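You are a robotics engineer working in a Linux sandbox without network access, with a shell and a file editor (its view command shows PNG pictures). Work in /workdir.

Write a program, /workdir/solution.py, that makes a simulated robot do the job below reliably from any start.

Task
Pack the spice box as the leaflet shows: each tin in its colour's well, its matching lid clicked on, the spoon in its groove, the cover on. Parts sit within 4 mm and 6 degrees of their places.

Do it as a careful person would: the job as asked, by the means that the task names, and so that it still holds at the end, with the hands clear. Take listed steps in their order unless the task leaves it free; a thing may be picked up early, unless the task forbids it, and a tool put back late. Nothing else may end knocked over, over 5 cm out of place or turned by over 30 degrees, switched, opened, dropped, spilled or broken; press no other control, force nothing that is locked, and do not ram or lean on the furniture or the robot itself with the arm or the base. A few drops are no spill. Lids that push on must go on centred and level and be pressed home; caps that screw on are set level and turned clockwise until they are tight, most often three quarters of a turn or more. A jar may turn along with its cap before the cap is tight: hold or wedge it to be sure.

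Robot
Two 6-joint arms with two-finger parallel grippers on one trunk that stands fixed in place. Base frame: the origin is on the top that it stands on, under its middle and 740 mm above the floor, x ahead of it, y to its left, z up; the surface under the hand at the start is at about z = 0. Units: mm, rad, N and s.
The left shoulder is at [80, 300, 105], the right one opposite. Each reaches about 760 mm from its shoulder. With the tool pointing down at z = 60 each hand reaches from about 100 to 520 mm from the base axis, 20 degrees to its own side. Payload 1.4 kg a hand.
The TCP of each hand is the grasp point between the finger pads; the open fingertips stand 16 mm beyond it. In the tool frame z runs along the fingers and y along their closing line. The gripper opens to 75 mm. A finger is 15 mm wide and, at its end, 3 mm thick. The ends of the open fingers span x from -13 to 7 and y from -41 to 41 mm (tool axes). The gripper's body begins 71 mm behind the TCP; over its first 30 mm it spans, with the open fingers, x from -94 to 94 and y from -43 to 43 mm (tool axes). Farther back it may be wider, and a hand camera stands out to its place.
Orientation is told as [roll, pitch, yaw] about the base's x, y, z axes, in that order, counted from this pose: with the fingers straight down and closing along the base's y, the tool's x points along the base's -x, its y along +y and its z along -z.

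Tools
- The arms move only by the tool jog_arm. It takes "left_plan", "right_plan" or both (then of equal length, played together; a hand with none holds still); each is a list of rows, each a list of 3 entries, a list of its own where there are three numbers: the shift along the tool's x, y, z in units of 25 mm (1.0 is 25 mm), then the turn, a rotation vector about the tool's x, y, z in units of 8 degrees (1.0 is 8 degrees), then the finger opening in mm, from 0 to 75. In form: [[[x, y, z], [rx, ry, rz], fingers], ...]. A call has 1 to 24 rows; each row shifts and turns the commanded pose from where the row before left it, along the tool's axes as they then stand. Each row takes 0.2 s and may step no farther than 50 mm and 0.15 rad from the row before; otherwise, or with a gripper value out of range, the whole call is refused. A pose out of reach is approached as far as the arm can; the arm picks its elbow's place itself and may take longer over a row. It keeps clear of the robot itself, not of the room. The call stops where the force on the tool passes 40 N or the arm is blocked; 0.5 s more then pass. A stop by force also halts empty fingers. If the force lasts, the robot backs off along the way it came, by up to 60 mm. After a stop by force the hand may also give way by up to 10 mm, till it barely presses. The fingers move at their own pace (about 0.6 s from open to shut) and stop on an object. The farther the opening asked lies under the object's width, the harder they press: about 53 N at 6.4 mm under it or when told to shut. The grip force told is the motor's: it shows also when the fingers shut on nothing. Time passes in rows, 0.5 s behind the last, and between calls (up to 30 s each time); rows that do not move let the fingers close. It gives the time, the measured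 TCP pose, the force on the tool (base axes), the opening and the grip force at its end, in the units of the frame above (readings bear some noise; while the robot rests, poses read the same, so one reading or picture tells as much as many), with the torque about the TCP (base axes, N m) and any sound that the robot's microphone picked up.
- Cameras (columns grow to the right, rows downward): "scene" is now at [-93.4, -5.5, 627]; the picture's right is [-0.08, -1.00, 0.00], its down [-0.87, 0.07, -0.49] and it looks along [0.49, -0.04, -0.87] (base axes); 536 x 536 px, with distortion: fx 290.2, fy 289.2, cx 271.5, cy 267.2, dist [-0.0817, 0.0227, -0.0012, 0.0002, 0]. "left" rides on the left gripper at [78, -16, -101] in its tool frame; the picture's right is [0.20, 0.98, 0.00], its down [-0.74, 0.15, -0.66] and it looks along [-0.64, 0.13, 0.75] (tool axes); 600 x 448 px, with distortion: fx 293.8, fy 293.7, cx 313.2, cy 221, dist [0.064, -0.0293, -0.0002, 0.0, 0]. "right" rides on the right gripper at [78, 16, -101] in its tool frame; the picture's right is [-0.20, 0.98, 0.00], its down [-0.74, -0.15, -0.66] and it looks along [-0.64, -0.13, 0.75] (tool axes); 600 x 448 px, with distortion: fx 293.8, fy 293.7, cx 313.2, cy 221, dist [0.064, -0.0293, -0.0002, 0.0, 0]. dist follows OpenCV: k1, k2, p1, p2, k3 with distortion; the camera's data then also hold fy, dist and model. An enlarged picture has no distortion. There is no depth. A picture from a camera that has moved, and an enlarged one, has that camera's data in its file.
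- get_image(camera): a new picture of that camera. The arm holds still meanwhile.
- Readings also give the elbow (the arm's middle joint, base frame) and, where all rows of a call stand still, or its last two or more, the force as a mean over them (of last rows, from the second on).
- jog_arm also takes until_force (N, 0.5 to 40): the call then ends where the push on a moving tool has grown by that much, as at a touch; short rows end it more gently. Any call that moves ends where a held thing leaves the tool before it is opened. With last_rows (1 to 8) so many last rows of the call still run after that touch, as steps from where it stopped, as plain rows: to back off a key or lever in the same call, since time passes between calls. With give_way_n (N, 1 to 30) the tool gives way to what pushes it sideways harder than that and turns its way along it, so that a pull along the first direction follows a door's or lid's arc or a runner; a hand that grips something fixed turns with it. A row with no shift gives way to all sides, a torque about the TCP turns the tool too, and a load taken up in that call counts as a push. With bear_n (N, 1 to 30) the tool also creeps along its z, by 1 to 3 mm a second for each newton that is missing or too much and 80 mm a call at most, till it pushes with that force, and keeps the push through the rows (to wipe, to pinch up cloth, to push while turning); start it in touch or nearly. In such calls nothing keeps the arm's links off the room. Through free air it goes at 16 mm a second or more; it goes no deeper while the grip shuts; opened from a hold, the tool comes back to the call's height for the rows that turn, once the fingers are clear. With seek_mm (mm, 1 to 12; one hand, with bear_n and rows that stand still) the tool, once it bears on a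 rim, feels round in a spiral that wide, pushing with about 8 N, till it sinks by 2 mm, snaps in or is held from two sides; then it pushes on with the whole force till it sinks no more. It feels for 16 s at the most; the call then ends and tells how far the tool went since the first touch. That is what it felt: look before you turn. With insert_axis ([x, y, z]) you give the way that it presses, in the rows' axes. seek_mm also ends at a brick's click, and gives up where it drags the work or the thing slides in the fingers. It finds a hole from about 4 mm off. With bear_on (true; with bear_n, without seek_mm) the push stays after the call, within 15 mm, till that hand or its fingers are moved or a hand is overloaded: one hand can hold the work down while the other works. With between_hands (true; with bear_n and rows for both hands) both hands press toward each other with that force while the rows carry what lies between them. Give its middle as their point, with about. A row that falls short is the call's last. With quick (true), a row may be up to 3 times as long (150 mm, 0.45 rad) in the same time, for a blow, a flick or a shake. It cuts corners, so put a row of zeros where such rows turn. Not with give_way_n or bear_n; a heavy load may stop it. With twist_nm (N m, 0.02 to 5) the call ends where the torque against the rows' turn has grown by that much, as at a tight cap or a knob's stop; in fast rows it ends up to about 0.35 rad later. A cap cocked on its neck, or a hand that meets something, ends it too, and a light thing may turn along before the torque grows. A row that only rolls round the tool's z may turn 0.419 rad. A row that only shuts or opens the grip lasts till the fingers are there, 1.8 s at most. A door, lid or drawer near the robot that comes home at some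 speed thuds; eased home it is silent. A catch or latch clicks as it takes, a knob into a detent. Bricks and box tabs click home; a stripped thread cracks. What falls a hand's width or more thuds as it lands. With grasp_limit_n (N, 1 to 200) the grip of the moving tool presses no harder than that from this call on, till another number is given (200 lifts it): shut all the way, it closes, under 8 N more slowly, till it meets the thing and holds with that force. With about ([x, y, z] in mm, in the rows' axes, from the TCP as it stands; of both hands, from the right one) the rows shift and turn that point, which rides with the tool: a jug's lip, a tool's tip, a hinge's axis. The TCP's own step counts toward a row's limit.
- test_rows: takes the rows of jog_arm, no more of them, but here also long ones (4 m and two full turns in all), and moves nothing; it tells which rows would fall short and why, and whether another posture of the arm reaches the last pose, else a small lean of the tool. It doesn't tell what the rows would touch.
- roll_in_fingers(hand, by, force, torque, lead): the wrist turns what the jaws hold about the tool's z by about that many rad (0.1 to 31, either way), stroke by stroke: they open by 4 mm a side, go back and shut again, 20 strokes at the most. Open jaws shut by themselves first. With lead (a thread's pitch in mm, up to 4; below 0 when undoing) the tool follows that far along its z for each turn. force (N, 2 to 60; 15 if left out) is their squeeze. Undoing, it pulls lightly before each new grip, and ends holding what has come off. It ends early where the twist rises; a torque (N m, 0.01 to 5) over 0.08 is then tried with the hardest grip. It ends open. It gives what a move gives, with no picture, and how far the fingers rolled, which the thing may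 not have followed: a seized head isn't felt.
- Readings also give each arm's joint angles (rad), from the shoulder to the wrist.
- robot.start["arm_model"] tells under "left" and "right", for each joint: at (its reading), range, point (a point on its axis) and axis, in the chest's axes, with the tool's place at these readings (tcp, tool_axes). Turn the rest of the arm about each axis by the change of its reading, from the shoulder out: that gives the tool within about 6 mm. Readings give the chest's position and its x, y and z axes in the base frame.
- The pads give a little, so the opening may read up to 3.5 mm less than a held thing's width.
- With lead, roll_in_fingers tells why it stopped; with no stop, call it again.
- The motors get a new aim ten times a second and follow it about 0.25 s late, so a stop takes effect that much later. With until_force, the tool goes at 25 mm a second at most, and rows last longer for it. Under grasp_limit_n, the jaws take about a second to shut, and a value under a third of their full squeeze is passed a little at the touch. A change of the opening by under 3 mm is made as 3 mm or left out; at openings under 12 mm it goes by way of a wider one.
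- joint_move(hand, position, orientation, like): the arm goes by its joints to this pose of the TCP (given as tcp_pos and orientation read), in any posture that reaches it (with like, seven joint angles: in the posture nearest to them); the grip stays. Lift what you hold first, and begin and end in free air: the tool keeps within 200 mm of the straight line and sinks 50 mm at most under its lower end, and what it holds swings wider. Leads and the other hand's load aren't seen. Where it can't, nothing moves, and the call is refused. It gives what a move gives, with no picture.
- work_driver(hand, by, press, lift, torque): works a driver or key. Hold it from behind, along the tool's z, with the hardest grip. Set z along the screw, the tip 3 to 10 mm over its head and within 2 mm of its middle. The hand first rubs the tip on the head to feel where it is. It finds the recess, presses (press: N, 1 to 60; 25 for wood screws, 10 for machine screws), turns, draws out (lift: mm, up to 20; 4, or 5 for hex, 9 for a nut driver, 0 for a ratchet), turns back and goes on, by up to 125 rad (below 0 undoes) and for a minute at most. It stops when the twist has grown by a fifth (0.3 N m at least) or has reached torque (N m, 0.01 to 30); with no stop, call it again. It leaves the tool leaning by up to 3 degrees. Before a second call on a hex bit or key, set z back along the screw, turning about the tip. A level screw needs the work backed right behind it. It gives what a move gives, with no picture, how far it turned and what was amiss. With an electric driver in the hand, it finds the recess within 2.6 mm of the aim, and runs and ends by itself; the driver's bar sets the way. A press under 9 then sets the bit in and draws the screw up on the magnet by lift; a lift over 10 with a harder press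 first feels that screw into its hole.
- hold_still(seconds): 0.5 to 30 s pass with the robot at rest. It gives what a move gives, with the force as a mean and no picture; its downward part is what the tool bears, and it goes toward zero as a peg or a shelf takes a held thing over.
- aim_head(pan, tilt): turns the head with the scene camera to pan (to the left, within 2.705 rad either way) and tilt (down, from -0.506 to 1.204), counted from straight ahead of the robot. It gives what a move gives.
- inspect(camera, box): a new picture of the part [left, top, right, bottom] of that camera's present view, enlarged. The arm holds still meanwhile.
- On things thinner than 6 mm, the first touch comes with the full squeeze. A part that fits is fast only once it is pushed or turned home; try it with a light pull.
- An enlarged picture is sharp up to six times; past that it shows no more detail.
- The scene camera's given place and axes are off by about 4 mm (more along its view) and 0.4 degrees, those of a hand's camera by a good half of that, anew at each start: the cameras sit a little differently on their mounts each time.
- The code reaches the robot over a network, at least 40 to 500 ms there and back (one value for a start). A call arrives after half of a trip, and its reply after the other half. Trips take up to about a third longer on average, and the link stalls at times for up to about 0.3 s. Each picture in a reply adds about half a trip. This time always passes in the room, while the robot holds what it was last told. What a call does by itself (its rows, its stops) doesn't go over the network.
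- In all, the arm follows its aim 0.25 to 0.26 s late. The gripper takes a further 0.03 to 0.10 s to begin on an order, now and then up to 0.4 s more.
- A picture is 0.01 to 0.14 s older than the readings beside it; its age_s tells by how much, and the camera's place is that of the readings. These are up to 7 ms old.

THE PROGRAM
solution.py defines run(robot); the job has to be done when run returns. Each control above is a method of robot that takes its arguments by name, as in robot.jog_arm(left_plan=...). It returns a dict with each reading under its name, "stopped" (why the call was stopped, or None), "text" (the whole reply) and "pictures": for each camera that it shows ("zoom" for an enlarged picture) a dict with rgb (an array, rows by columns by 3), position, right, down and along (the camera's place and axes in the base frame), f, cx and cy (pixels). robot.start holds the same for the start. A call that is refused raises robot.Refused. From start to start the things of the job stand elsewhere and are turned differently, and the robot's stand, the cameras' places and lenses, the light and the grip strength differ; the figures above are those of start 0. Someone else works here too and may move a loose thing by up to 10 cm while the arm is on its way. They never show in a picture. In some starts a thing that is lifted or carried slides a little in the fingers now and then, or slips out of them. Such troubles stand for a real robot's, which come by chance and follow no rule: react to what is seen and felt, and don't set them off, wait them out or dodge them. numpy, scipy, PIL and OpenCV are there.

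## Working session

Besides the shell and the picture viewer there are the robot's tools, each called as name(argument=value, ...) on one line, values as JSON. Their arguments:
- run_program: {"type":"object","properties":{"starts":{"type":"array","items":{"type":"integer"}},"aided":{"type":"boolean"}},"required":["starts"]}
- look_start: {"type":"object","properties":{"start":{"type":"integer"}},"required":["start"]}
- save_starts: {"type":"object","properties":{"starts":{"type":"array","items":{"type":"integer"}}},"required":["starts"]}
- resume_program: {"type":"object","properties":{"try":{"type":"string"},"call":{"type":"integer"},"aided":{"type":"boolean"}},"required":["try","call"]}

Start 0 reads:
t: 0.0
left_tcp_pos: [396.6, 295.1, 116.0]
left_orientation: [-0.009, 0.007, 0.0]
left_wrist_force: [-0.5, -0.2, 0.0]
left_moment: [0.0, 0.0, 0.02]
left_grip_width: 74.9
left_grasp_force: 0.0
left_joint angles: [0.009, 0.431, 0.0, 1.337, 1.381, 1.562, 0.01]
left_elbow: [190.2, 299.1, 345.0]
right_tcp_pos: [397.7, -294.9, 123.0]
right_orientation: [0.009, 0.016, 0.0]
right_wrist_force: [0.3, -0.1, -0.1]
right_moment: [-0.04, 0.01, 0.01]
right_grip_width: 74.9
right_grasp_force: 0.1
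right_joint angles: [0.01, 0.447, 0.0, 1.288, 1.422, 1.562, 0.009]
right_elbow: [194.1, -299.0, 343.0]
chest position: [0.0, -0.1, 104.9]
chest axes: [[1.0, 0.0, 0.0], [0.0, 1.0, 0.0], [0.0, 0.0, 1.0]]
head pan, tilt: [-0.082, 1.054]
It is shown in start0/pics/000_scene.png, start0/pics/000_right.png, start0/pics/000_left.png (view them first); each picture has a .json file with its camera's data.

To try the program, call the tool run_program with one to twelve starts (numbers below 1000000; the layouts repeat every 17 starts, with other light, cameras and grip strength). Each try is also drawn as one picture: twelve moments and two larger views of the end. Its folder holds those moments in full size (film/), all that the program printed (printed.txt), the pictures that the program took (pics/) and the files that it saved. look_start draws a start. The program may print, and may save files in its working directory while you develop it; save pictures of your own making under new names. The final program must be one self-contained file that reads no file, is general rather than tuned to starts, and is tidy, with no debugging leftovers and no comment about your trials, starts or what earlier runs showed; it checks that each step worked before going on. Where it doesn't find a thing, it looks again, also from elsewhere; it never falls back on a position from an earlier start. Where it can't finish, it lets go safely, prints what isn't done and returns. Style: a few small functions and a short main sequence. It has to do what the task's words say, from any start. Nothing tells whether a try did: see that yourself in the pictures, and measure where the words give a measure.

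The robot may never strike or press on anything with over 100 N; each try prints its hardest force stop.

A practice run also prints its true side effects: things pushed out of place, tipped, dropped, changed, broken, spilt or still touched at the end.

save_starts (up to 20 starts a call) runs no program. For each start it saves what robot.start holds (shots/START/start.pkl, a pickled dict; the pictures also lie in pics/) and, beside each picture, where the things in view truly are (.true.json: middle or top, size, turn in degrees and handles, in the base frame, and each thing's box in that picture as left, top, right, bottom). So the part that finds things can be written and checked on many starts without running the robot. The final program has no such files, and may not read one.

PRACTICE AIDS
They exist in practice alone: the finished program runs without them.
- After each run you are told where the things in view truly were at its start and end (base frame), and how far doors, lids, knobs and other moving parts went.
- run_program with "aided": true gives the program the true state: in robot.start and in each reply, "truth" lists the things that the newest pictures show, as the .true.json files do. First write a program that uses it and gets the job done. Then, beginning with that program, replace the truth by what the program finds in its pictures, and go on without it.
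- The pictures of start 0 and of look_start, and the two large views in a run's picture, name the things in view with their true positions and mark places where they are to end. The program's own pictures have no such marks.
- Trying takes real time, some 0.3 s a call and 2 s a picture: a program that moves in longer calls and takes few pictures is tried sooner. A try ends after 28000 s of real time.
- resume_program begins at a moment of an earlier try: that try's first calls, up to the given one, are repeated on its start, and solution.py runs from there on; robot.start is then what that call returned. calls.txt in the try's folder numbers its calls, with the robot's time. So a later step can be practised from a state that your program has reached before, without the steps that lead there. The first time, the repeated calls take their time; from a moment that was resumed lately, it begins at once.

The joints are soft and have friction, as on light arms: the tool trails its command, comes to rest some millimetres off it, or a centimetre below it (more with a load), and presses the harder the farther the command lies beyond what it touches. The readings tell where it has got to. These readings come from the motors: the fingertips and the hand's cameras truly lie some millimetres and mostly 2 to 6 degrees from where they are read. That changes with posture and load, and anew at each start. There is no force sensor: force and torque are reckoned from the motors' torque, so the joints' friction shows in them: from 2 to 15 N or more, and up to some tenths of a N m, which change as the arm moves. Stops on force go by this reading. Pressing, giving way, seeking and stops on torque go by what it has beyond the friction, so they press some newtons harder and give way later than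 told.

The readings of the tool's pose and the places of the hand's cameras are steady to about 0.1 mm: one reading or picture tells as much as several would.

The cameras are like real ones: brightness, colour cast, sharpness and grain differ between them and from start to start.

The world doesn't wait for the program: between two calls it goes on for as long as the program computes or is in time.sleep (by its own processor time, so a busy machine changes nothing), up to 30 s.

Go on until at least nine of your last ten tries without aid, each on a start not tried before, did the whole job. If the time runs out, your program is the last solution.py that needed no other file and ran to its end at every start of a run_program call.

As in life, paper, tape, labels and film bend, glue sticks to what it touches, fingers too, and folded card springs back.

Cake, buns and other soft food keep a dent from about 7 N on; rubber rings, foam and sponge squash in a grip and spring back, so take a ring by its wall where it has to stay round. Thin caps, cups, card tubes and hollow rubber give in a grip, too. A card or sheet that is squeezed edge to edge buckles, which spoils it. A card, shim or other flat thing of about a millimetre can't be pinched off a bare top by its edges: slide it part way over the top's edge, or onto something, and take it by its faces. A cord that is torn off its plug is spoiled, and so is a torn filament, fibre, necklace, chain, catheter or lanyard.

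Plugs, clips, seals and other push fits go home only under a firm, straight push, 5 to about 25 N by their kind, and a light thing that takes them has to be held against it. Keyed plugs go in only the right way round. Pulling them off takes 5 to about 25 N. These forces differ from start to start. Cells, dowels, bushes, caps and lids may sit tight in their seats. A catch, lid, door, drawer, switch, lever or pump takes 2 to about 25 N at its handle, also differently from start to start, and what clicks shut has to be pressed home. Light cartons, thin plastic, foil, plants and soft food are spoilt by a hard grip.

```bash
cd /workdir; ls -laR . | head -50; nproc; free -g; python3 -c "import cv2, numpy, scipy; print(cv2.__version__, numpy.__version__, scipy.__version__)"; python3 --version
```

```text
.:
total 16
drwxr-xr-x  4 agent agent 4096 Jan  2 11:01 .
drwxr-xr-x 22 root  root  4096 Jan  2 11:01 ..
drwxr-xr-x  2 agent agent 4096 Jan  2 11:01 pics
drwxr-xr-x  3 agent agent 4096 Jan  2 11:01 start0

./pics:
total 8
drwxr-xr-x 2 agent agent 4096 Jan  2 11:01 .
drwxr-xr-x 4 agent agent 4096 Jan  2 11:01 ..

./start0:
total 12
drwxr-xr-x 3 agent agent 4096 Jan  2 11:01 .
drwxr-xr-x 4 agent agent 4096 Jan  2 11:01 ..
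drwxr-xr-x 2 agent agent 4096 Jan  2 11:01 pics

./start0/pics:
total 1040
drwxr-xr-x 2 agent agent   4096 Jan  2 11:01 .
drwxr-xr-x 3 agent agent   4096 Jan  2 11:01 ..
-rw-r--r-- 1 agent agent    271 Jan  1  1970 000_left.json
-rw-r--r-- 1 agent agent 314582 Jan  1  1970 000_left.png
-rw-r--r-- 1 agent agent    272 Jan  1  1970 000_right.json
-rw-r--r-- 1 agent agent 329630 Jan  1  1970 000_right.png
-rw-r--r-- 1 agent agent    274 Jan  1  1970 000_scene.json
-rw-r--r-- 1 agent agent 393331 Jan  1  1970 000_scene.png
2
               total        used        free      shared  buff/cache   available
Mem:               3           0           3           0           0           3
Swap:              0           0           0
4.12.0 2.3.5 1.16.1
Python 3.13.15
```

View /workdir/start0/pics/000_scene.png

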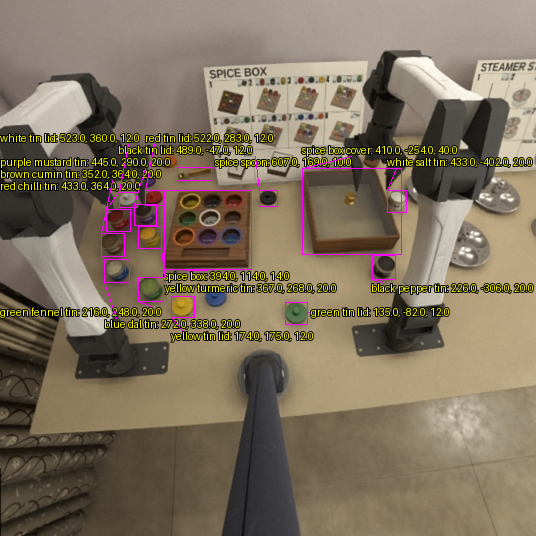

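View /workdir/start0/pics/000_right.png

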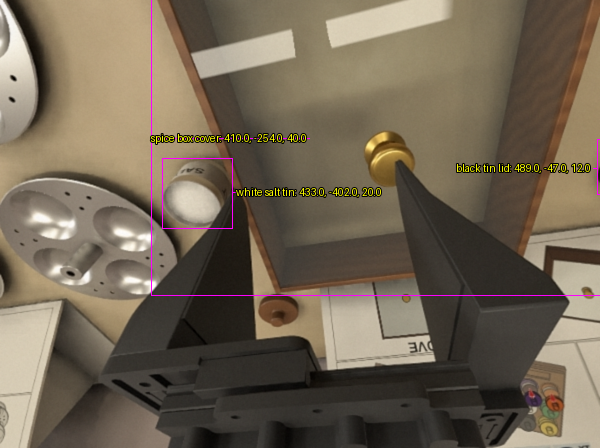

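View /workdir/start0/pics/000_left.png

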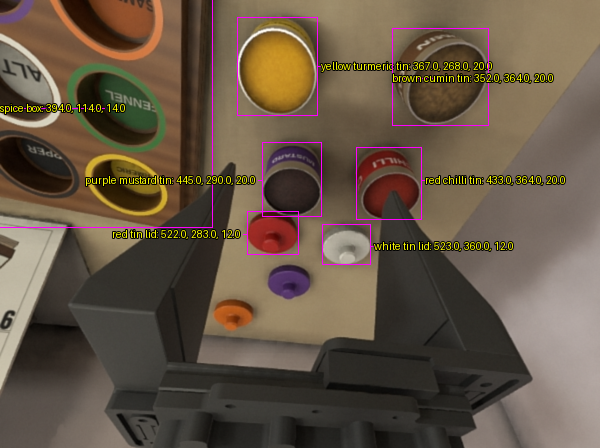

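save_starts(starts=[0,1,2,3,4,5,6,7,8,9,10,11,12,13,14,15,16])

```text
shots/0: start.pkl, pics/000_scene.true.json, pics/000_right.true.json, pics/000_left.true.json
shots/1: start.pkl, pics/000_scene.true.json, pics/000_right.true.json, pics/000_left.true.json
shots/2: start.pkl, pics/000_scene.true.json, pics/000_right.true.json, pics/000_left.true.json
shots/3: start.pkl, pics/000_scene.true.json, pics/000_right.true.json, pics/000_left.true.json
shots/4: start.pkl, pics/000_scene.true.json, pics/000_right.true.json, pics/000_left.true.json
shots/5: start.pkl, pics/000_scene.true.json, pics/000_right.true.json, pics/000_left.true.json
shots/6: start.pkl, pics/000_scene.true.json, pics/000_right.true.json, pics/000_left.true.json
shots/7: start.pkl, pics/000_scene.true.json, pics/000_right.true.json, pics/000_left.true.json
shots/8: start.pkl, pics/000_scene.true.json, pics/000_right.true.json, pics/000_left.true.json
shots/9: start.pkl, pics/000_scene.true.json, pics/000_right.true.json, pics/000_left.true.json
shots/10: start.pkl, pics/000_scene.true.json, pics/000_right.true.json, pics/000_left.true.json
shots/11: start.pkl, pics/000_scene.true.json, pics/000_right.true.json, pics/000_left.true.json
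shots/12: start.pkl, pics/000_scene.true.json, pics/000_right.true.json, pics/000_left.true.json
shots/13: start.pkl, pics/000_scene.true.json, pics/000_right.true.json, pics/000_left.true.json
shots/14: start.pkl, pics/000_scene.true.json, pics/000_right.true.json, pics/000_left.true.json
shots/15: start.pkl, pics/000_scene.true.json, pics/000_right.true.json, pics/000_left.true.json
shots/16: start.pkl, pics/000_scene.true.json, pics/000_right.true.json, pics/000_left.true.json
```

```bash
cd /workdir; cat start0/pics/*.json; ls -R shots | head -40
```

```text
{"position": [319.3, 279.3, 217.2], "right": [-0.2049, 0.9787, -0.0078], "down": [0.7424, 0.1606, 0.6504], "along": [0.6378, 0.1275, -0.7595], "f": 293.8, "cx": 313.2, "cy": 221.0, "fy": 293.7, "dist": [0.064, -0.0293, -0.0002, 0.0, 0], "model": "radial", "age_s": 0.071}{"position": [321.4, -280.1, 224.3], "right": [0.2017, 0.9794, 0.0038], "down": [0.7483, -0.1565, 0.6446], "along": [0.6319, -0.1272, -0.7645], "f": 293.8, "cx": 313.2, "cy": 221.0, "fy": 293.7, "dist": [0.064, -0.0293, -0.0002, 0.0, 0], "model": "radial", "age_s": 0.076}{"position": [-93.4, -5.5, 627.0], "right": [-0.0822, -0.9966, 0.0], "down": [-0.8666, 0.0715, -0.4938], "along": [0.4922, -0.0406, -0.8696], "f": 290.2, "cx": 271.5, "cy": 267.2, "fy": 289.2, "dist": [-0.0817, 0.0227, -0.0012, 0.0002, 0], "model": "radial", "age_s": 0.075}shots:
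0
1
10
11
12
13
14
15
16
2
3
4
5
6
7
8
9

shots/0:
pics
start.pkl

shots/0/pics:
000_left.json
000_left.png
000_left.true.json
000_right.json
000_right.png
000_right.true.json
000_scene.json
000_scene.png
000_scene.true.json

shots/1:
pics
start.pkl

shots/1/pics:
000_left.json
```

```bash
cd /workdir; cat shots/0/pics/000_scene.true.json; echo; python3 -c "
import pickle
s=pickle.load(open('shots/0/start.pkl','rb'))
for k,v in s.items():
    if k=='pictures':
        for c,p in v.items():
            print(c,{a:(b if a!='rgb' else b.shape) for a,b in p.items()})
    else: print(k,':',v)
"
```

```text
{"time_s": 0.0, "things": [{"name": "spice box", "centre": [394.0, 114.0, 14.0], "size": [208.0, 242.0, 28.0], "yaw": -94.0, "tilt": 0, "foot_top_z": [0.0, 28.0], "box": [164, 190, 251, 269]}, {"name": "yellow turmeric tin", "centre": [367.0, 268.0, 20.0], "size": [44.0, 44.0, 40.0], "yaw": -83.0, "tilt": 0, "foot_top_z": [0.0, 40.0], "box": [138, 226, 161, 248]}, {"name": "black pepper tin", "centre": [226.0, -306.0, 20.0], "size": [44.0, 44.0, 40.0], "yaw": -65.0, "tilt": 0, "foot_top_z": [0.0, 40.0], "box": [372, 255, 395, 279]}, {"name": "red chilli tin", "centre": [433.0, 364.0, 20.0], "size": [44.0, 44.0, 40.0], "yaw": -85.0, "tilt": 0, "foot_top_z": [0.0, 40.0], "box": [106, 209, 130, 231]}, {"name": "green fennel tin", "centre": [216.0, 248.0, 20.0], "size": [44.0, 44.0, 40.0], "yaw": -75.0, "tilt": 0, "foot_top_z": [0.0, 40.0], "box": [138, 277, 163, 301]}, {"name": "white salt tin", "centre": [433.0, -402.0, 20.0], "size": [44.0, 44.0, 40.0], "yaw": -90.0, "tilt": 0, "foot_top_z": [0.0, 40.0], "box": [387, 190, 406, 212]}, {"name": "brown cumin tin", "centre": [352.0, 364.0, 20.0], "size": [44.0, 44.0, 40.0], "yaw": -77.0, "tilt": 0, "foot_top_z": [0.0, 40.0], "box":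 [101, 233, 124, 256]}, {"name": "purple mustard tin", "centre": [445.0, 290.0, 20.0], "size": [44.0, 44.0, 40.0], "yaw": -82.0, "tilt": 0, "foot_top_z": [0.0, 40.0], "box": [134, 204, 156, 225]}, {"name": "blue dal tin", "centre": [272.0, 338.0, 20.0], "size": [44.0, 44.0, 40.0], "yaw": -82.0, "tilt": 0, "foot_top_z": [0.0, 40.0], "box": [104, 259, 129, 282]}, {"name": "spice spoon", "centre": [607.0, 169.0, 10.0], "size": [102.0, 21.0, 19.0], "yaw": -79.0, "tilt": 0, "foot_top_z": [0.0, 19.0], "box": [177, 167, 211, 180]}, {"name": "spice box cover", "centre": [410.0, -254.0, 40.0], "size": [208.0, 242.0, 80.0], "yaw": -91.0, "tilt": 0, "foot_top_z": [0.0, 80.0], "box": [302, 168, 401, 254]}, {"name": "yellow tin lid", "centre": [174.0, 175.0, 12.0], "size": [50.0, 50.0, 24.0], "yaw": -13.0, "tilt": 0, "foot_top_z": [0.0, 24.0], "box": [171, 296, 194, 317]}, {"name": "black tin lid", "centre": [489.0, -47.0, 12.0], "size": [50.0, 50.0, 24.0], "yaw": 21.0, "tilt": 0, "foot_top_z": [0.0, 24.0], "box": [259, 190, 277, 206]}, {"name": "red tin lid", "centre": [522.0, 283.0, 12.0], "size": [50.0, 50.0, 24.0], "yaw": 9.0, "tilt": 0, "foot_top_z": [0.0, 24.0], "box": [145, 190, 163, 205]}, {"name": "green tin lid", "centre": [135.0, -82.0, 12.0], "size": [50.0, 50.0, 24.0], "yaw": -20.0, "tilt": 0, "foot_top_z": [0.0, 24.0], "box": [285, 302, 307, 324]}, {"name": "white tin lid", "centre": [523.0, 360.0, 12.0], "size": [50.0, 50.0, 24.0], "yaw": 6.0, "tilt": 0, "foot_top_z": [0.0, 24.0], "box": [119, 192, 137, 207]}]}
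stopped : None
text : t: 0.0
left_tcp_pos: [396.6, 295.1, 116.0]
left_orientation: [-0.009, 0.007, 0.0]
left_wrist_force: [-0.5, -0.2, 0.0]
left_moment: [0.0, 0.0, 0.02]
left_grip_width: 74.9
left_grasp_force: 0.0
left_joint angles: [0.009, 0.431, 0.0, 1.337, 1.381, 1.562, 0.01]
left_elbow: [190.2, 299.1, 345.0]
right_tcp_pos: [397.7, -294.9, 123.0]
right_orientation: [0.009, 0.016, 0.0]
right_wrist_force: [0.3, -0.1, -0.1]
right_moment: [-0.04, 0.01, 0.01]
right_grip_width: 74.9
right_grasp_force: 0.1
right_joint angles: [0.01, 0.447, 0.0, 1.288, 1.422, 1.562, 0.009]
right_elbow: [194.1, -299.0, 343.0]
chest position: [0.0, -0.1, 104.9]
chest axes: [[1.0, 0.0, 0.0], [0.0, 1.0, 0.0], [0.0, 0.0, 1.0]]
head pan, tilt: [-0.082, 1.054]
t : 0.0
left_tcp_pos : [396.6, 295.1, 116.0]
left_orientation : [-0.009, 0.007, 0.0]
left_wrist_force : [-0.5, -0.2, 0.0]
left_moment : [0.0, 0.0, 0.02]
left_grip_width : 74.9
left_grasp_force : 0.0
left_joint angles : [0.009, 0.431, 0.0, 1.337, 1.381, 1.562, 0.01]
left_elbow : [190.2, 299.1, 345.0]
right_tcp_pos : [397.7, -294.9, 123.0]
right_orientation : [0.009, 0.016, 0.0]
right_wrist_force : [0.3, -0.1, -0.1]
right_moment : [-0.04, 0.01, 0.01]
right_grip_width : 74.9
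right_grasp_force : 0.1
right_joint angles : [0.01, 0.447, 0.0, 1.288, 1.422, 1.562, 0.009]
right_elbow : [194.1, -299.0, 343.0]
chest position : [0.0, -0.1, 104.9]
chest axes : [[1.0, 0.0, 0.0], [0.0, 1.0, 0.0], [0.0, 0.0, 1.0]]
head pan, tilt : [-0.082, 1.054]
scene {'position': array([-93.4,  -5.5, 627. ]), 'right': array([-0.0822, -0.9966,  0.    ]), 'down': array([-0.8666,  0.0715, -0.4938]), 'along': array([ 0.4922, -0.0406, -0.8696]), 'f': 290.2, 'cx': 271.5, 'cy': 267.2, 'fy': 289.2, 'dist': array([-0.0817,  0.0227, -0.0012,  0.0002,  0.    ]), 'model': 'radial', 'age_s': 0.075, 'rgb': (536, 536, 3)}
right {'position': array([ 321.4, -280.1,  224.3]), 'right': array([0.2017, 0.9794, 0.0038]), 'down': array([ 0.7483, -0.1565,  0.6446]), 'along': array([ 0.6319, -0.1272, -0.7645]), 'f': 293.8, 'cx': 313.2, 'cy': 221.0, 'fy': 293.7, 'dist': array([ 0.064 , -0.0293, -0.0002,  0.    ,  0.    ]), 'model': 'radial', 'age_s': 0.076, 'rgb': (448, 600, 3)}
left {'position': array([319.3, 279.3, 217.2]), 'right': array([-0.2049,  0.9787, -0.0078]), 'down': array([0.7424, 0.1606, 0.6504]), 'along': array([ 0.6378,  0.1275, -0.7595]), 'f': 293.8, 'cx': 313.2, 'cy': 221.0, 'fy': 293.7, 'dist': array([ 0.064 , -0.0293, -0.0002,  0.    ,  0.    ]), 'model': 'radial', 'age_s': 0.071, 'rgb': (448, 600, 3)}
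arm_model : {'left': {'at': [0.00925, 0.4304, 0.0, 1.3371, 1.38143, 1.56224, 0.00995], 'range': [[-2.58309, 3.01942], [-1.53589, 2.05949], [0.0, 0.0], [0.03491, 3.05433], [-1.53589, 1.53589], [0.03491, 3.10669], [-2.05949, 2.05949]], 'point': [[60.0, 300.0, -40.9], [80.0, 299.8, 0.0], [80.0, 299.8, 0.0], [190.1, 298.8, 240.0], [442.1, 296.4, 250.9], [481.1, 296.1, 176.6], [441.3, 296.2, 141.6]], 'axis': [[0.0, 0.0, -1.0], [0.0093, 1.0, 0.0], [0.0, 0.0, 0.0], [0.0093, 1.0, 0.0], [0.0093, 1.0, 0.0], [0.9999, -0.0093, -0.0073], [0.0073, 0.0084, 0.9999]], 'slides': [False, False, False, False, False, False, False], 'tcp': [396.4, 295.0, 11.0], 'tool_axes': [[-1.0, -0.0007, 0.0074], [-0.0008, 1.0, -0.0084], [-0.0073, -0.0084, -0.9999]]}, 'right': {'at': [0.0096, 0.44646, 0.0, 1.28735, 1.42314, 1.56259, 0.0096], 'range': [[-2.58309, 3.01942], [-1.53589, 2.05949], [0.0, 0.0], [0.03491, 3.05433], [-1.53589, 1.53589], [0.03491, 3.10669], [-2.05949, 2.05949]], 'point': [[60.0, -300.0, -40.9], [80.0, -299.8, 0.0], [80.0, -299.8, 0.0], [194.0, -298.7, 238.2], [445.5, -296.3, 257.6], [483.8, -295.9, 183.0], [443.8, -296.0, 148.3]], 'axis': [[0.0, 0.0, 1.0], [-0.0097, 1.0, 0.0], [0.0, 0.0, 0.0], [-0.0097, 1.0, 0.0], [-0.0097, 1.0, 0.0], [-0.9998, -0.0097, 0.0153], [-0.0153, 0.0081, -0.9999]], 'slides': [False, False, False, False, False, False, False], 'tcp': [397.8, -295.0, 18.0], 'tool_axes': [[-0.9999, -0.0001, 0.0153], [0.0, 1.0, 0.0081], [-0.0153, 0.0081, -0.9999]]}}
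```

```bash
cd /workdir; mkdir -p tmp; python3 -c "
import cv2, numpy as np
im=cv2.imread('shots/0/pics/000_scene.png')
cv2.imwrite('tmp/a.png',cv2.resize(im[40:360,60:460],None,fx=3.5,fy=3.5,interpolation=cv2.INTER_CUBIC))
ims=[cv2.imread(f'shots/{i}/pics/000_scene.png')[20:400] for i in range(1,17)]
for k in range(2):
    cv2.imwrite(f'tmp/m{k}.png',np.vstack([np.hstack(ims[k*9+j*3:k*9+j*3+3]+[np.zeros_like(ims[0])]*(3-len(ims[k*9+j*3:k*9+j*3+3]))) for j in range(3)]))
"
```

```text
(no output)
```

View /workdir/tmp/a.png

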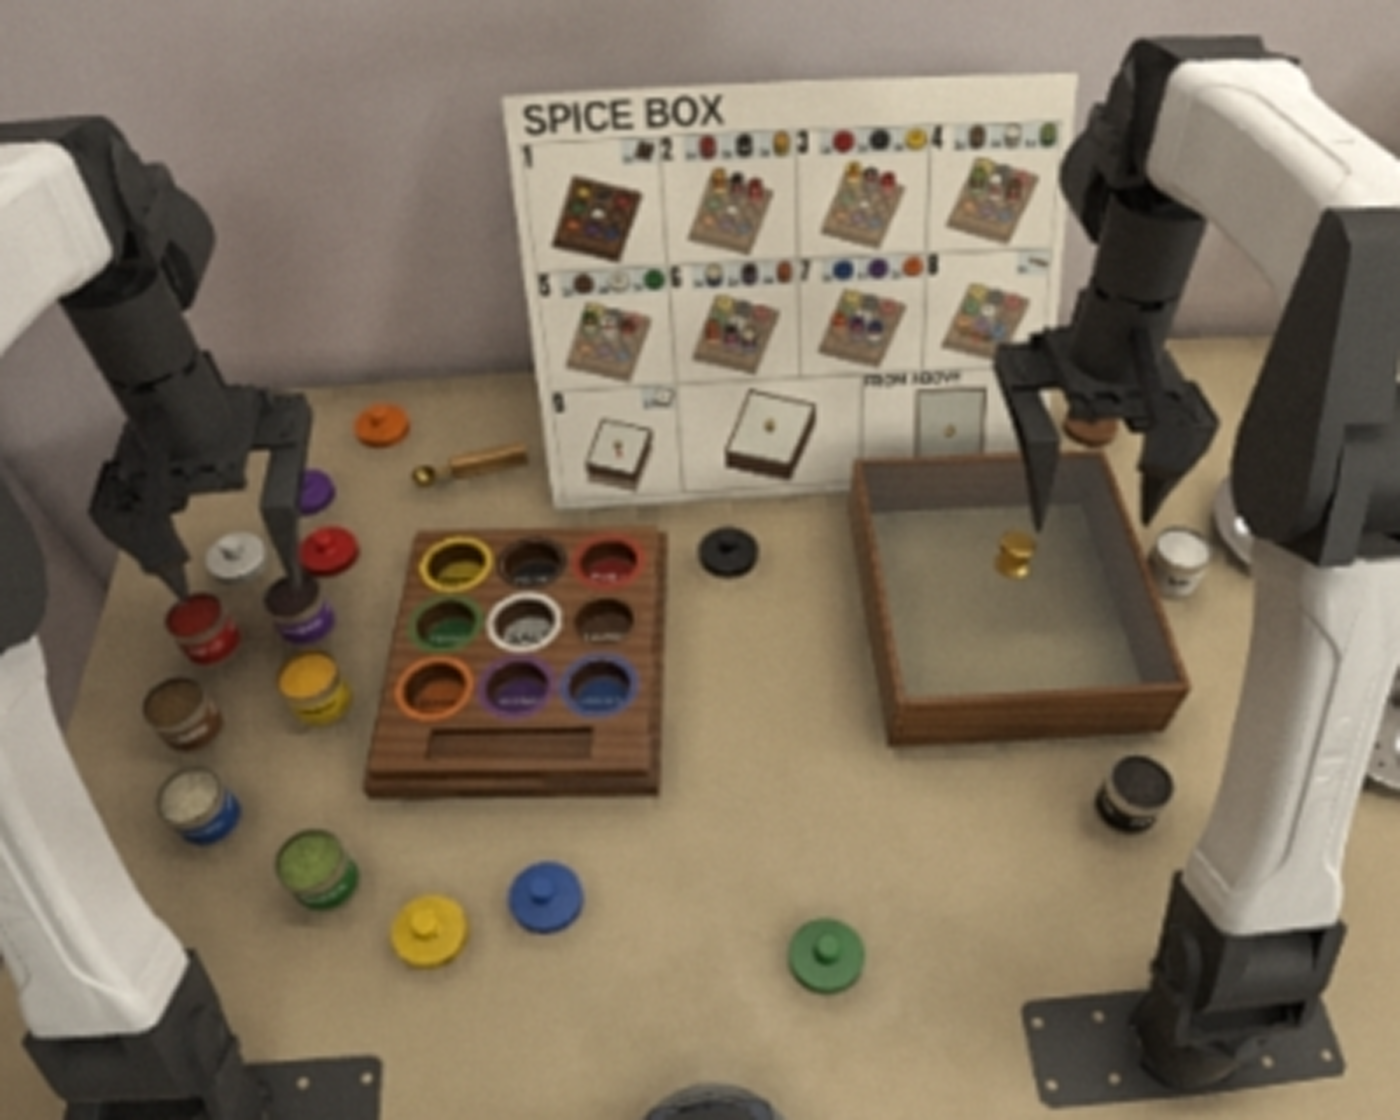

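View /workdir/tmp/m0.png

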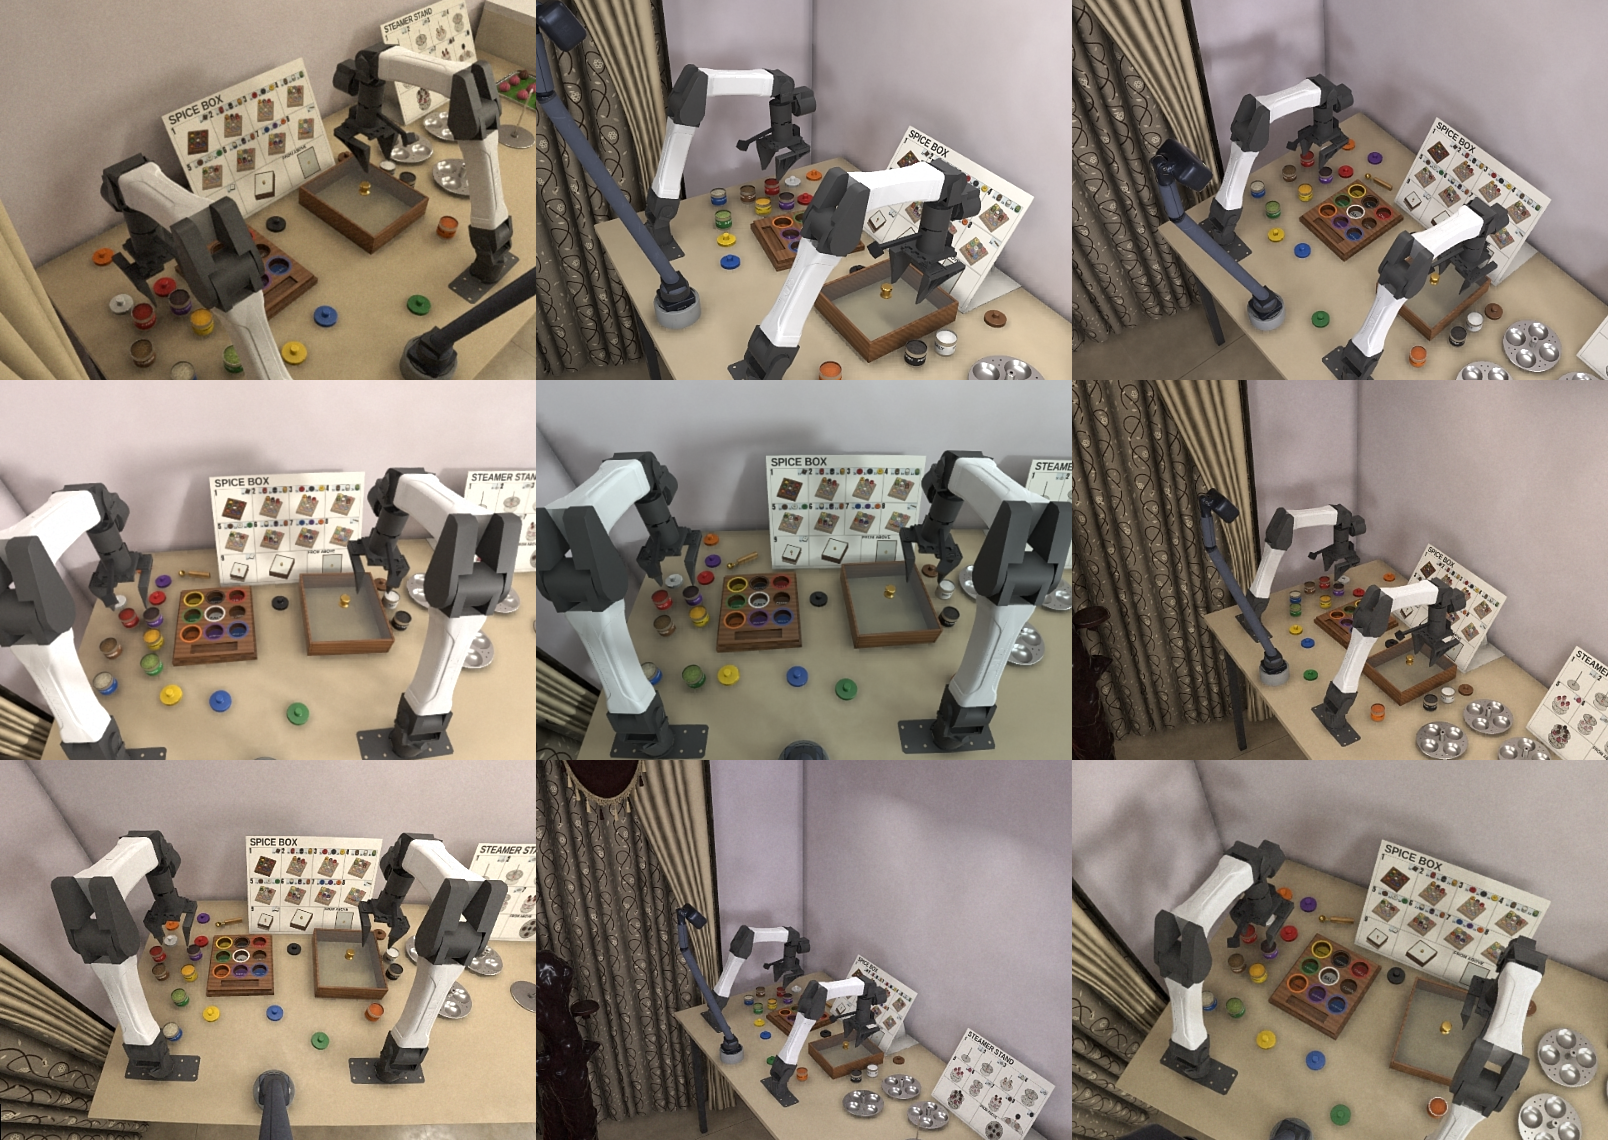

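View /workdir/tmp/m1.png

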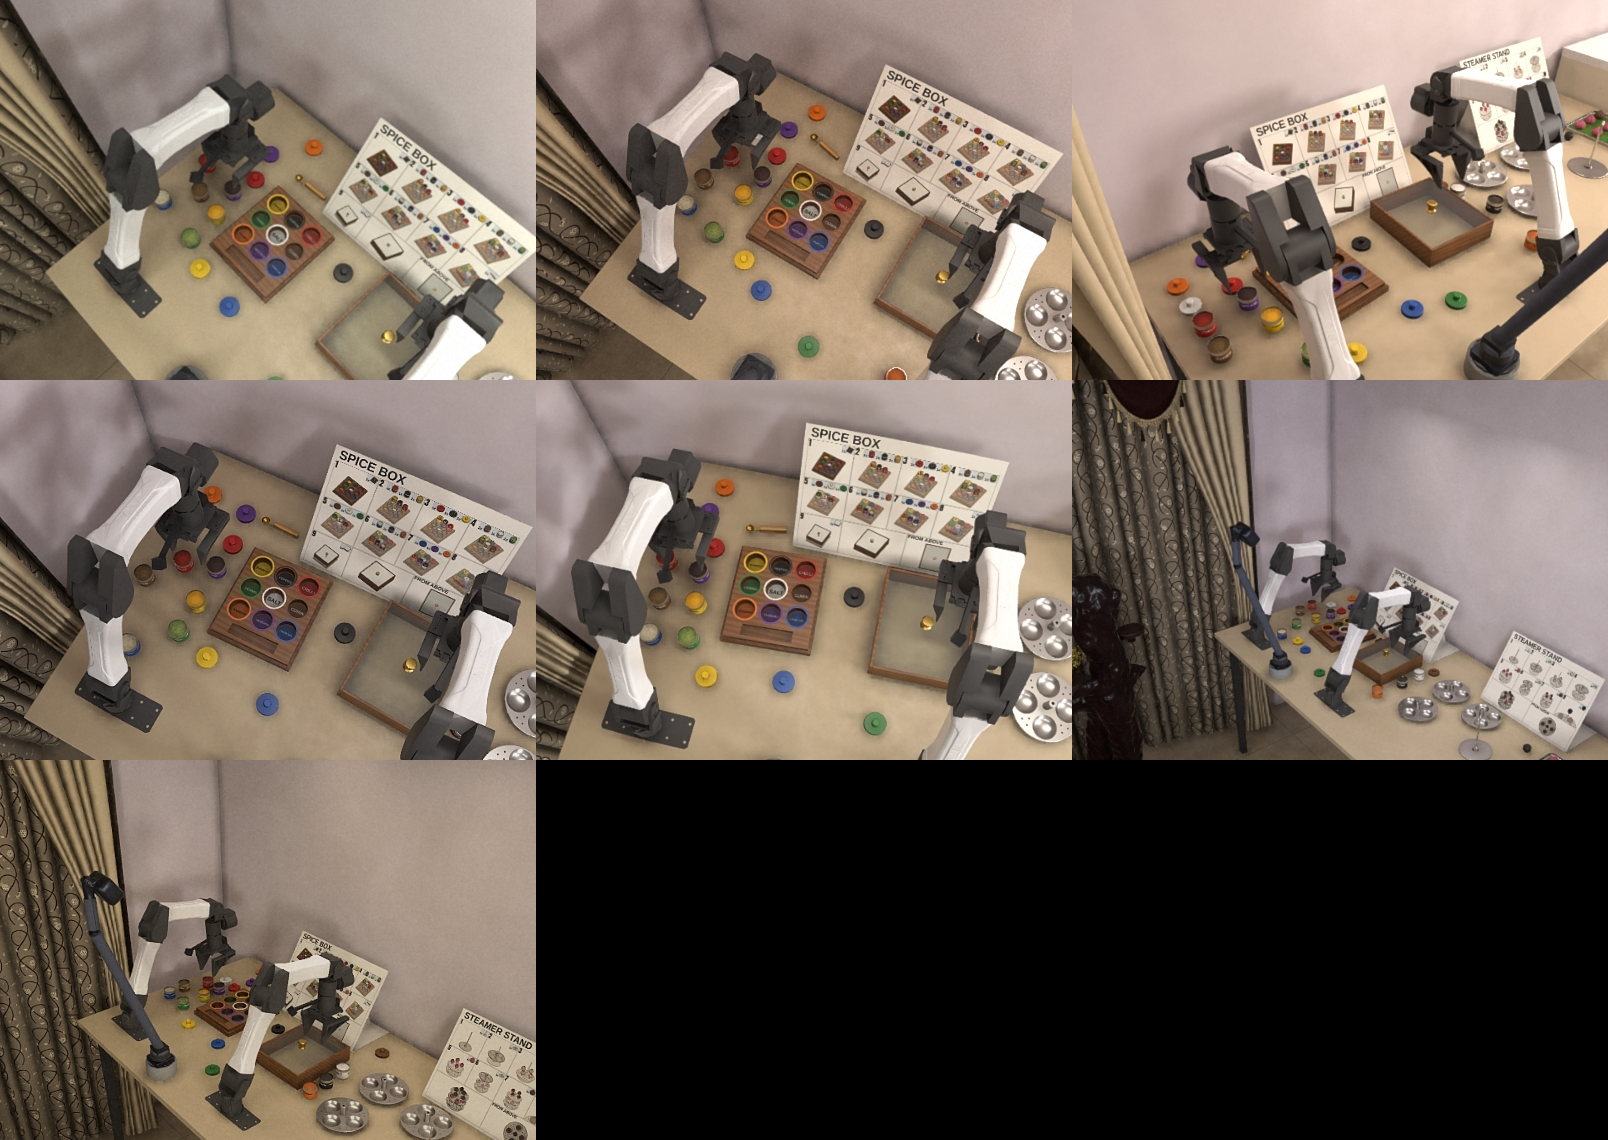

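```bash
cd /workdir; cat > tmp/tab.py <<'E'
import json,pickle,numpy as np,collections
T=collections.defaultdict(dict)
for i in range(17):
    for c in ['scene','left','right']:
        for t in json.load(open(f'shots/{i}/pics/000_{c}.true.json'))['things']:
            T[t['name']][i]=t
for n,d in T.items():
    print(n,len(d),next(iter(d.values()))['size'])
    print('   ',' '.join(f"{i}:({t['centre'][0]:.0f},{t['centre'][1]:.0f},{t['yaw']:.0f})" for i,t in sorted(d.items())))
for i in range(17):
    s=pickle.load(open(f'shots/{i}/start.pkl','rb'))
    p=s['pictures']['scene']; l=s['pictures']['left']; r=s['pictures']['right']
    print(i,p['position'],p['along'],p['f'],p['rgb'].shape,s.get('head pan, tilt'),'|',l['f'],l['rgb'].shape,l['position'],r['f'],r['position'],s['left_tcp_pos'],s['right_tcp_pos'],s['chest position'])
E
python3 tmp/tab.py
```

```text
spice box 17 [208.0, 242.0, 28.0]
    0:(394,114,-94) 1:(407,112,-88) 2:(398,111,-98) 3:(396,108,-89) 4:(411,105,-89) 5:(397,111,-87) 6:(395,111,-85) 7:(408,111,-88) 8:(397,106,-87) 9:(402,110,-96) 10:(389,120,-91) 11:(389,104,-90) 12:(400,118,-87) 13:(410,98,-89) 14:(404,101,-87) 15:(393,93,-95) 16:(404,126,-89)
yellow turmeric tin 17 [44.0, 44.0, 40.0]
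    0:(367,268,-83) 1:(359,263,-91) 2:(360,285,-77) 3:(347,273,-90) 4:(360,260,-60) 5:(368,263,-96) 6:(357,273,-86) 7:(358,273,-104) 8:(339,268,-105) 9:(350,286,-91) 10:(338,270,-96) 11:(357,271,-77) 12:(354,271,-79) 13:(339,255,-84) 14:(348,274,-101) 15:(367,268,-86) 16:(370,286,-86)
black pepper tin 17 [44.0, 44.0, 40.0]
    0:(226,-306,-65) 1:(366,-396,-81) 2:(368,-381,-101) 3:(340,-391,-85) 4:(366,-390,-104) 5:(352,-380,-91) 6:(353,-399,-98) 7:(373,-383,-93) 8:(354,-400,-95) 9:(341,-416,-92) 10:(368,-400,-91) 11:(339,-404,-96) 12:(337,-421,-95) 13:(345,-397,-89) 14:(356,-398,-85) 15:(347,-381,-55) 16:(354,-402,-90)
red chilli tin 17 [44.0, 44.0, 40.0]
    0:(433,364,-85) 1:(448,345,-87) 2:(432,368,-98) 3:(442,385,-114) 4:(436,340,-71) 5:(425,376,-83) 6:(424,395,-91) 7:(437,396,-74) 8:(432,345,-109) 9:(445,371,-90) 10:(421,399,-92) 11:(432,363,-113) 12:(428,389,-86) 13:(414,335,-88) 14:(439,375,-85) 15:(427,390,-115) 16:(439,357,-91)
green fennel tin 17 [44.0, 44.0, 40.0]
    0:(216,248,-75) 1:(249,267,-55) 2:(236,277,-86) 3:(228,280,-110) 4:(285,253,-93) 5:(197,245,-119) 6:(232,286,-75) 7:(266,284,-107) 8:(264,266,-123) 9:(235,289,-101) 10:(247,267,-84) 11:(234,276,-67) 12:(232,254,-102) 13:(258,255,-86) 14:(262,265,-89) 15:(262,279,-102) 16:(275,287,-102)
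white salt tin 17 [44.0, 44.0, 40.0]
    0:(433,-402,-90) 1:(432,-397,-88) 2:(441,-389,-84) 3:(407,-388,-93) 4:(443,-386,-87) 5:(447,-399,-92) 6:(424,-398,-88) 7:(442,-388,-112) 8:(433,-402,-90) 9:(435,-397,-87) 10:(433,-400,-88) 11:(404,-397,-87) 12:(440,-386,-82) 13:(438,-396,-80) 14:(426,-390,-99) 15:(442,-379,-90) 16:(433,-397,-85)
brown cumin tin 17 [44.0, 44.0, 40.0]
    0:(352,364,-77) 1:(374,393,-104) 2:(353,367,-100) 3:(359,370,-103) 4:(340,366,-79) 5:(339,347,-98) 6:(353,392,-97) 7:(359,367,-74) 8:(346,398,-107) 9:(350,351,-73) 10:(350,347,-94) 11:(341,383,-100) 12:(349,394,-95) 13:(340,398,-86) 14:(339,359,-82) 15:(347,377,-77) 16:(352,396,-83)
purple mustard tin 17 [44.0, 44.0, 40.0]
    0:(445,290,-82) 1:(429,269,-102) 2:(430,274,-96) 3:(442,290,-76) 4:(433,273,-90) 5:(438,295,-68) 6:(444,320,-83) 7:(442,271,-90) 8:(428,274,-107) 9:(427,294,-92) 10:(414,290,-91) 11:(424,259,-101) 12:(437,281,-109) 13:(436,257,-102) 14:(424,290,-94) 15:(447,259,-86) 16:(444,290,-92)
blue dal tin 16 [44.0, 44.0, 40.0]
    0:(272,338,-82) 1:(283,361,-111) 2:(273,395,-111) 3:(241,380,-99) 4:(242,356,-78) 5:(205,350,-99) 6:(273,363,-60) 7:(155,284,-54) 8:(262,357,-84) 9:(221,366,-74) 10:(266,400,-52) 11:(259,378,-78) 13:(177,338,-76) 14:(251,352,-58) 15:(157,239,-83) 16:(278,385,-90)
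spice spoon 16 [102.0, 21.0, 19.0]
    0:(607,169,-79) 1:(584,180,-77) 2:(587,166,-86) 3:(560,170,-76) 4:(609,179,-103) 5:(586,177,-57) 6:(559,171,-85) 7:(604,174,-74) 8:(570,166,-82) 9:(599,173,-70) 10:(570,160,-87) 11:(593,173,-104) 12:(601,179,-67) 13:(608,176,-92) 14:(578,168,-80) 15:(609,182,-61)
spice box cover 17 [208.0, 242.0, 80.0]
    0:(410,-254,-91) 1:(389,-249,-89) 2:(400,-232,-89) 3:(399,-238,-88) 4:(409,-235,-92) 5:(403,-224,-86) 6:(390,-232,-86) 7:(404,-230,-92) 8:(405,-250,-93) 9:(396,-221,-83) 10:(397,-238,-92) 11:(408,-248,-91) 12:(395,-229,-94) 13:(407,-237,-94) 14:(401,-243,-89) 15:(395,-219,-88) 16:(390,-250,-88)
yellow tin lid 17 [50.0, 50.0, 24.0]
    0:(174,175,-13) 1:(192,167,-22) 2:(211,206,-14) 3:(184,207,12) 4:(211,203,1) 5:(208,171,0) 6:(183,191,12) 7:(221,187,32) 8:(223,174,8) 9:(197,179,-4) 10:(213,196,-5) 11:(217,177,0) 12:(191,182,1) 13:(236,171,-21) 14:(190,204,5) 15:(195,166,5) 16:(222,173,31)
black tin lid 17 [50.0, 50.0, 24.0]
    0:(489,-47,21) 1:(486,-47,14) 2:(434,-85,-1) 3:(491,-72,22) 4:(472,-75,35) 5:(433,-47,-18) 6:(437,-65,5) 7:(478,-65,30) 8:(432,-56,31) 9:(508,-50,-7) 10:(457,-61,-13) 11:(454,-53,-26) 12:(446,-43,33) 13:(431,-81,-7) 14:(452,-77,-10) 15:(494,-63,-6) 16:(450,-57,14)
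red tin lid 17 [50.0, 50.0, 24.0]
    0:(522,283,9) 1:(498,264,0) 2:(496,281,2) 3:(512,273,0) 4:(522,281,11) 5:(521,278,5) 6:(515,281,-3) 7:(511,264,4) 8:(524,270,-3) 9:(504,275,1) 10:(484,280,-2) 11:(504,267,-5) 12:(510,283,9) 13:(515,258,16) 14:(503,279,10) 15:(525,277,0) 16:(511,281,-6)
green tin lid 16 [50.0, 50.0, 24.0]
    0:(135,-82,-20) 1:(103,-110,1) 3:(102,-107,34) 4:(144,-82,14) 5:(168,-97,-11) 6:(105,-62,-14) 7:(142,-127,34) 8:(132,-114,8) 9:(105,-74,13) 10:(144,-137,7) 11:(121,-66,-23) 12:(167,-85,2) 13:(95,-118,36) 14:(172,-180,-11) 15:(129,-101,38) 16:(128,-105,-16)
white tin lid 7 [50.0, 50.0, 24.0]
    0:(523,360,6) 2:(514,388,-4) 4:(516,397,-17) 5:(511,370,11) 12:(510,387,-4) 14:(510,357,3) 16:(520,350,2)
orange sambar tin 13 [44.0, 44.0, 40.0]
    1:(194,-335,-89) 2:(185,-344,-62) 3:(218,-366,-99) 6:(187,-347,-124) 7:(225,-288,-54) 8:(178,-276,-73) 9:(214,-276,-72) 10:(200,-270,-117) 11:(159,-267,-119) 12:(175,-378,-107) 13:(214,-416,-110) 15:(226,-369,-115) 16:(285,-402,-71)
0 [-93.4  -5.5 627. ] [ 0.4922 -0.0406 -0.8696] 290.2 (536, 536, 3) [-0.082, 1.054] | 293.8 (448, 600, 3) [319.3 279.3 217.2] 293.8 [ 321.4 -280.1  224.3] [396.6, 295.1, 116.0] [397.7, -294.9, 123.0] [0.0, -0.1, 104.9]
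1 [-167.6  544.7  857.4] [ 0.5137 -0.453  -0.7286] 508.6 (536, 536, 3) None | 293.8 (448, 600, 3) [320.6 279.4 214.8] 293.8 [ 320.1 -280.   225.7] [398.6, 295.5, 114.2] [396.6, -294.9, 124.3] [-0.0, 0.0, 105.1]
2 [ -256.2 -1001.9   901.8] [ 0.4107  0.6991 -0.5853] 592.7 (536, 536, 3) None | 293.8 (448, 600, 3) [317.5 279.2 225.6] 293.8 [ 321.7 -280.6  224.3] [393.1, 295.4, 123.4] [398.0, -295.7, 123.6] [-0.1, 0.3, 105.0]
3 [-437.8 -849.7 1538.7] [ 0.3851  0.4624 -0.7987] 655.9 (536, 536, 3) None | 293.8 (448, 600, 3) [320.  279.3 223.8] 293.8 [ 320.4 -280.2  225.4] [397.0, 295.4, 122.7] [396.3, -295.1, 124.2] [-0.1, -0.2, 104.8]
4 [-85.8  -6.2 635.7] [ 0.5942 -0.0499 -0.8028] 293.6 (536, 536, 3) [-0.084, 0.932] | 293.8 (448, 600, 3) [319.1 279.6 223. ] 293.8 [ 319.6 -280.3  226.2] [396.1, 295.2, 121.3] [395.3, -295.4, 124.7] [-0.0, -0.0, 104.8]
5 [-87.7  -1.6 633. ] [ 0.567  -0.0124 -0.8236] 297.1 (536, 536, 3) [-0.023, 0.967] | 293.8 (448, 600, 3) [319.8 279.4 228.4] 293.8 [ 320.3 -280.3  225.6] [397.1, 295.2, 127.4] [396.6, -295.1, 124.4] [-0.1, -0.1, 105.1]
6 [ -675.5 -1568.   1449.6] [ 0.4201  0.6862 -0.5938] 655.9 (536, 536, 3) None | 293.8 (448, 600, 3) [319.4 279.9 232.3] 293.8 [ 319.7 -280.6  226. ] [396.3, 295.6, 130.8] [395.4, -295.8, 124.6] [-0.2, 0.3, 105.1]
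7 [-94.    1.2 625.7] [ 0.4809  0.0081 -0.8767] 241.0 (536, 536, 3) [0.017, 1.068] | 293.8 (448, 600, 3) [319.4 279.6 228.3] 293.8 [ 320.9 -279.9  224.6] [396.3, 295.2, 127.0] [397.3, -295.3, 123.7] [0.2, 0.1, 105.0]
8 [ -898.7 -2082.2  1597.9] [ 0.4371  0.7309 -0.5242] 655.9 (536, 536, 3) None | 293.8 (448, 600, 3) [320.3 280.  208.9] 293.8 [ 321.4 -280.   224.5] [397.7, 295.8, 107.9] [398.4, -295.3, 124.2] [0.1, -0.1, 105.2]
9 [ -71.4 -160.5 1117.7] [ 0.3615  0.1711 -0.9165] 460.9 (536, 536, 3) None | 293.8 (448, 600, 3) [319.3 279.6 230. ] 293.8 [ 320.4 -280.3  224.9] [396.1, 294.7, 128.8] [396.9, -295.8, 123.8] [0.1, 0.1, 105.1]
10 [  94.5 -170.  1088.8] [ 0.2455  0.246  -0.9377] 457.2 (536, 536, 3) None | 293.8 (448, 600, 3) [319.6 279.7 227.1] 293.8 [ 318.2 -280.4  230.1] [396.7, 295.5, 126.1] [393.7, -295.7, 128.5] [0.1, -0.1, 105.0]
11 [   6.7 -126.8 1062.6] [ 0.288   0.176  -0.9413] 457.3 (536, 536, 3) None | 293.8 (448, 600, 3) [319.6 279.4 227.1] 293.8 [ 320.7 -280.3  225.1] [397.0, 294.8, 126.3] [397.2, -295.3, 124.2] [0.1, -0.0, 105.1]
12 [-272.2  564.7  795.5] [ 0.6033 -0.4671 -0.6464] 494.4 (536, 536, 3) None | 293.8 (448, 600, 3) [319.1 279.2 222.7] 293.8 [ 320.5 -281.1  225.3] [395.3, 295.2, 121.0] [396.9, -295.7, 124.2] [-0.2, -0.1, 105.1]
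13 [  13.6 -116.7 1139.8] [ 0.2973  0.1527 -0.9425] 522.4 (536, 536, 3) None | 293.8 (448, 600, 3) [319.6 279.8 231.2] 293.8 [ 320.4 -279.8  225.1] [396.8, 295.8, 130.0] [396.4, -294.9, 123.7] [-0.0, -0.0, 105.0]
14 [ -29.1  -77.3 1111.2] [ 0.3238  0.0757 -0.9431] 513.2 (536, 536, 3) None | 293.8 (448, 600, 3) [319.6 279.6 228.3] 293.8 [ 320.6 -280.3  225.1] [396.5, 295.3, 127.2] [396.7, -295.3, 123.9] [0.1, 0.1, 105.1]
15 [-1166.6 -2000.9  1580.7] [ 0.5111  0.6915 -0.5105] 655.9 (536, 536, 3) None | 293.8 (448, 600, 3) [320.3 279.5 222.1] 293.8 [ 320.7 -280.3  225.3] [397.6, 295.3, 121.3] [396.8, -295.5, 124.0] [0.0, 0.0, 105.1]
16 [ -828.5 -1543.6  1295.1] [ 0.5498  0.6496 -0.5251] 655.9 (536, 536, 3) None | 293.8 (448, 600, 3) [319.6 279.5 222.8] 293.8 [ 320.6 -280.6  224.9] [396.4, 295.5, 121.5] [396.9, -295.6, 124.0] [-0.2, 0.1, 105.0]
```

```bash
cd /workdir; cat > solution.py <<'E'
import numpy as np, cv2, time, pickle
def show(r):
    print({k:v for k,v in r.items() if k not in('pictures','text','arm_model','truth')}); print('PICS',list(r.get('pictures',{}))); print(r['text'])
def run(robot):
    print([a for a in dir(robot) if not a.startswith('_')])
    for box in ([265,55,375,165],[365,70,475,180],[265,120,375,230],[180,160,300,280],[195,125,265,175],[320,180,470,330],[100,180,190,280],[150,270,270,340]):
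        r=robot.inspect(camera='scene',box=box)
        p=r['pictures']['zoom']; print({k:(v if k!='rgb' else v.shape) for k,v in p.items()})
    show(r)
    r=robot.jog_arm(left_plan=[[[0,0,-1],[0,0,0],75]]*2)
    show(r); print(r.get('truth'))
    r=robot.test_rows(left_plan=[[[-8,0,0],[0,0,0],75]])
    print(r)
    r=robot.hold_still(seconds=0.5); show(r)
    r=robot.get_image(camera='left'); show(r)
    r=robot.inspect(camera='left',box=[200,50,400,250]); p=r['pictures']['zoom']; print({k:(v if k!='rgb' else v.shape) for k,v in p.items()})
E
```

```text
(no output)
```

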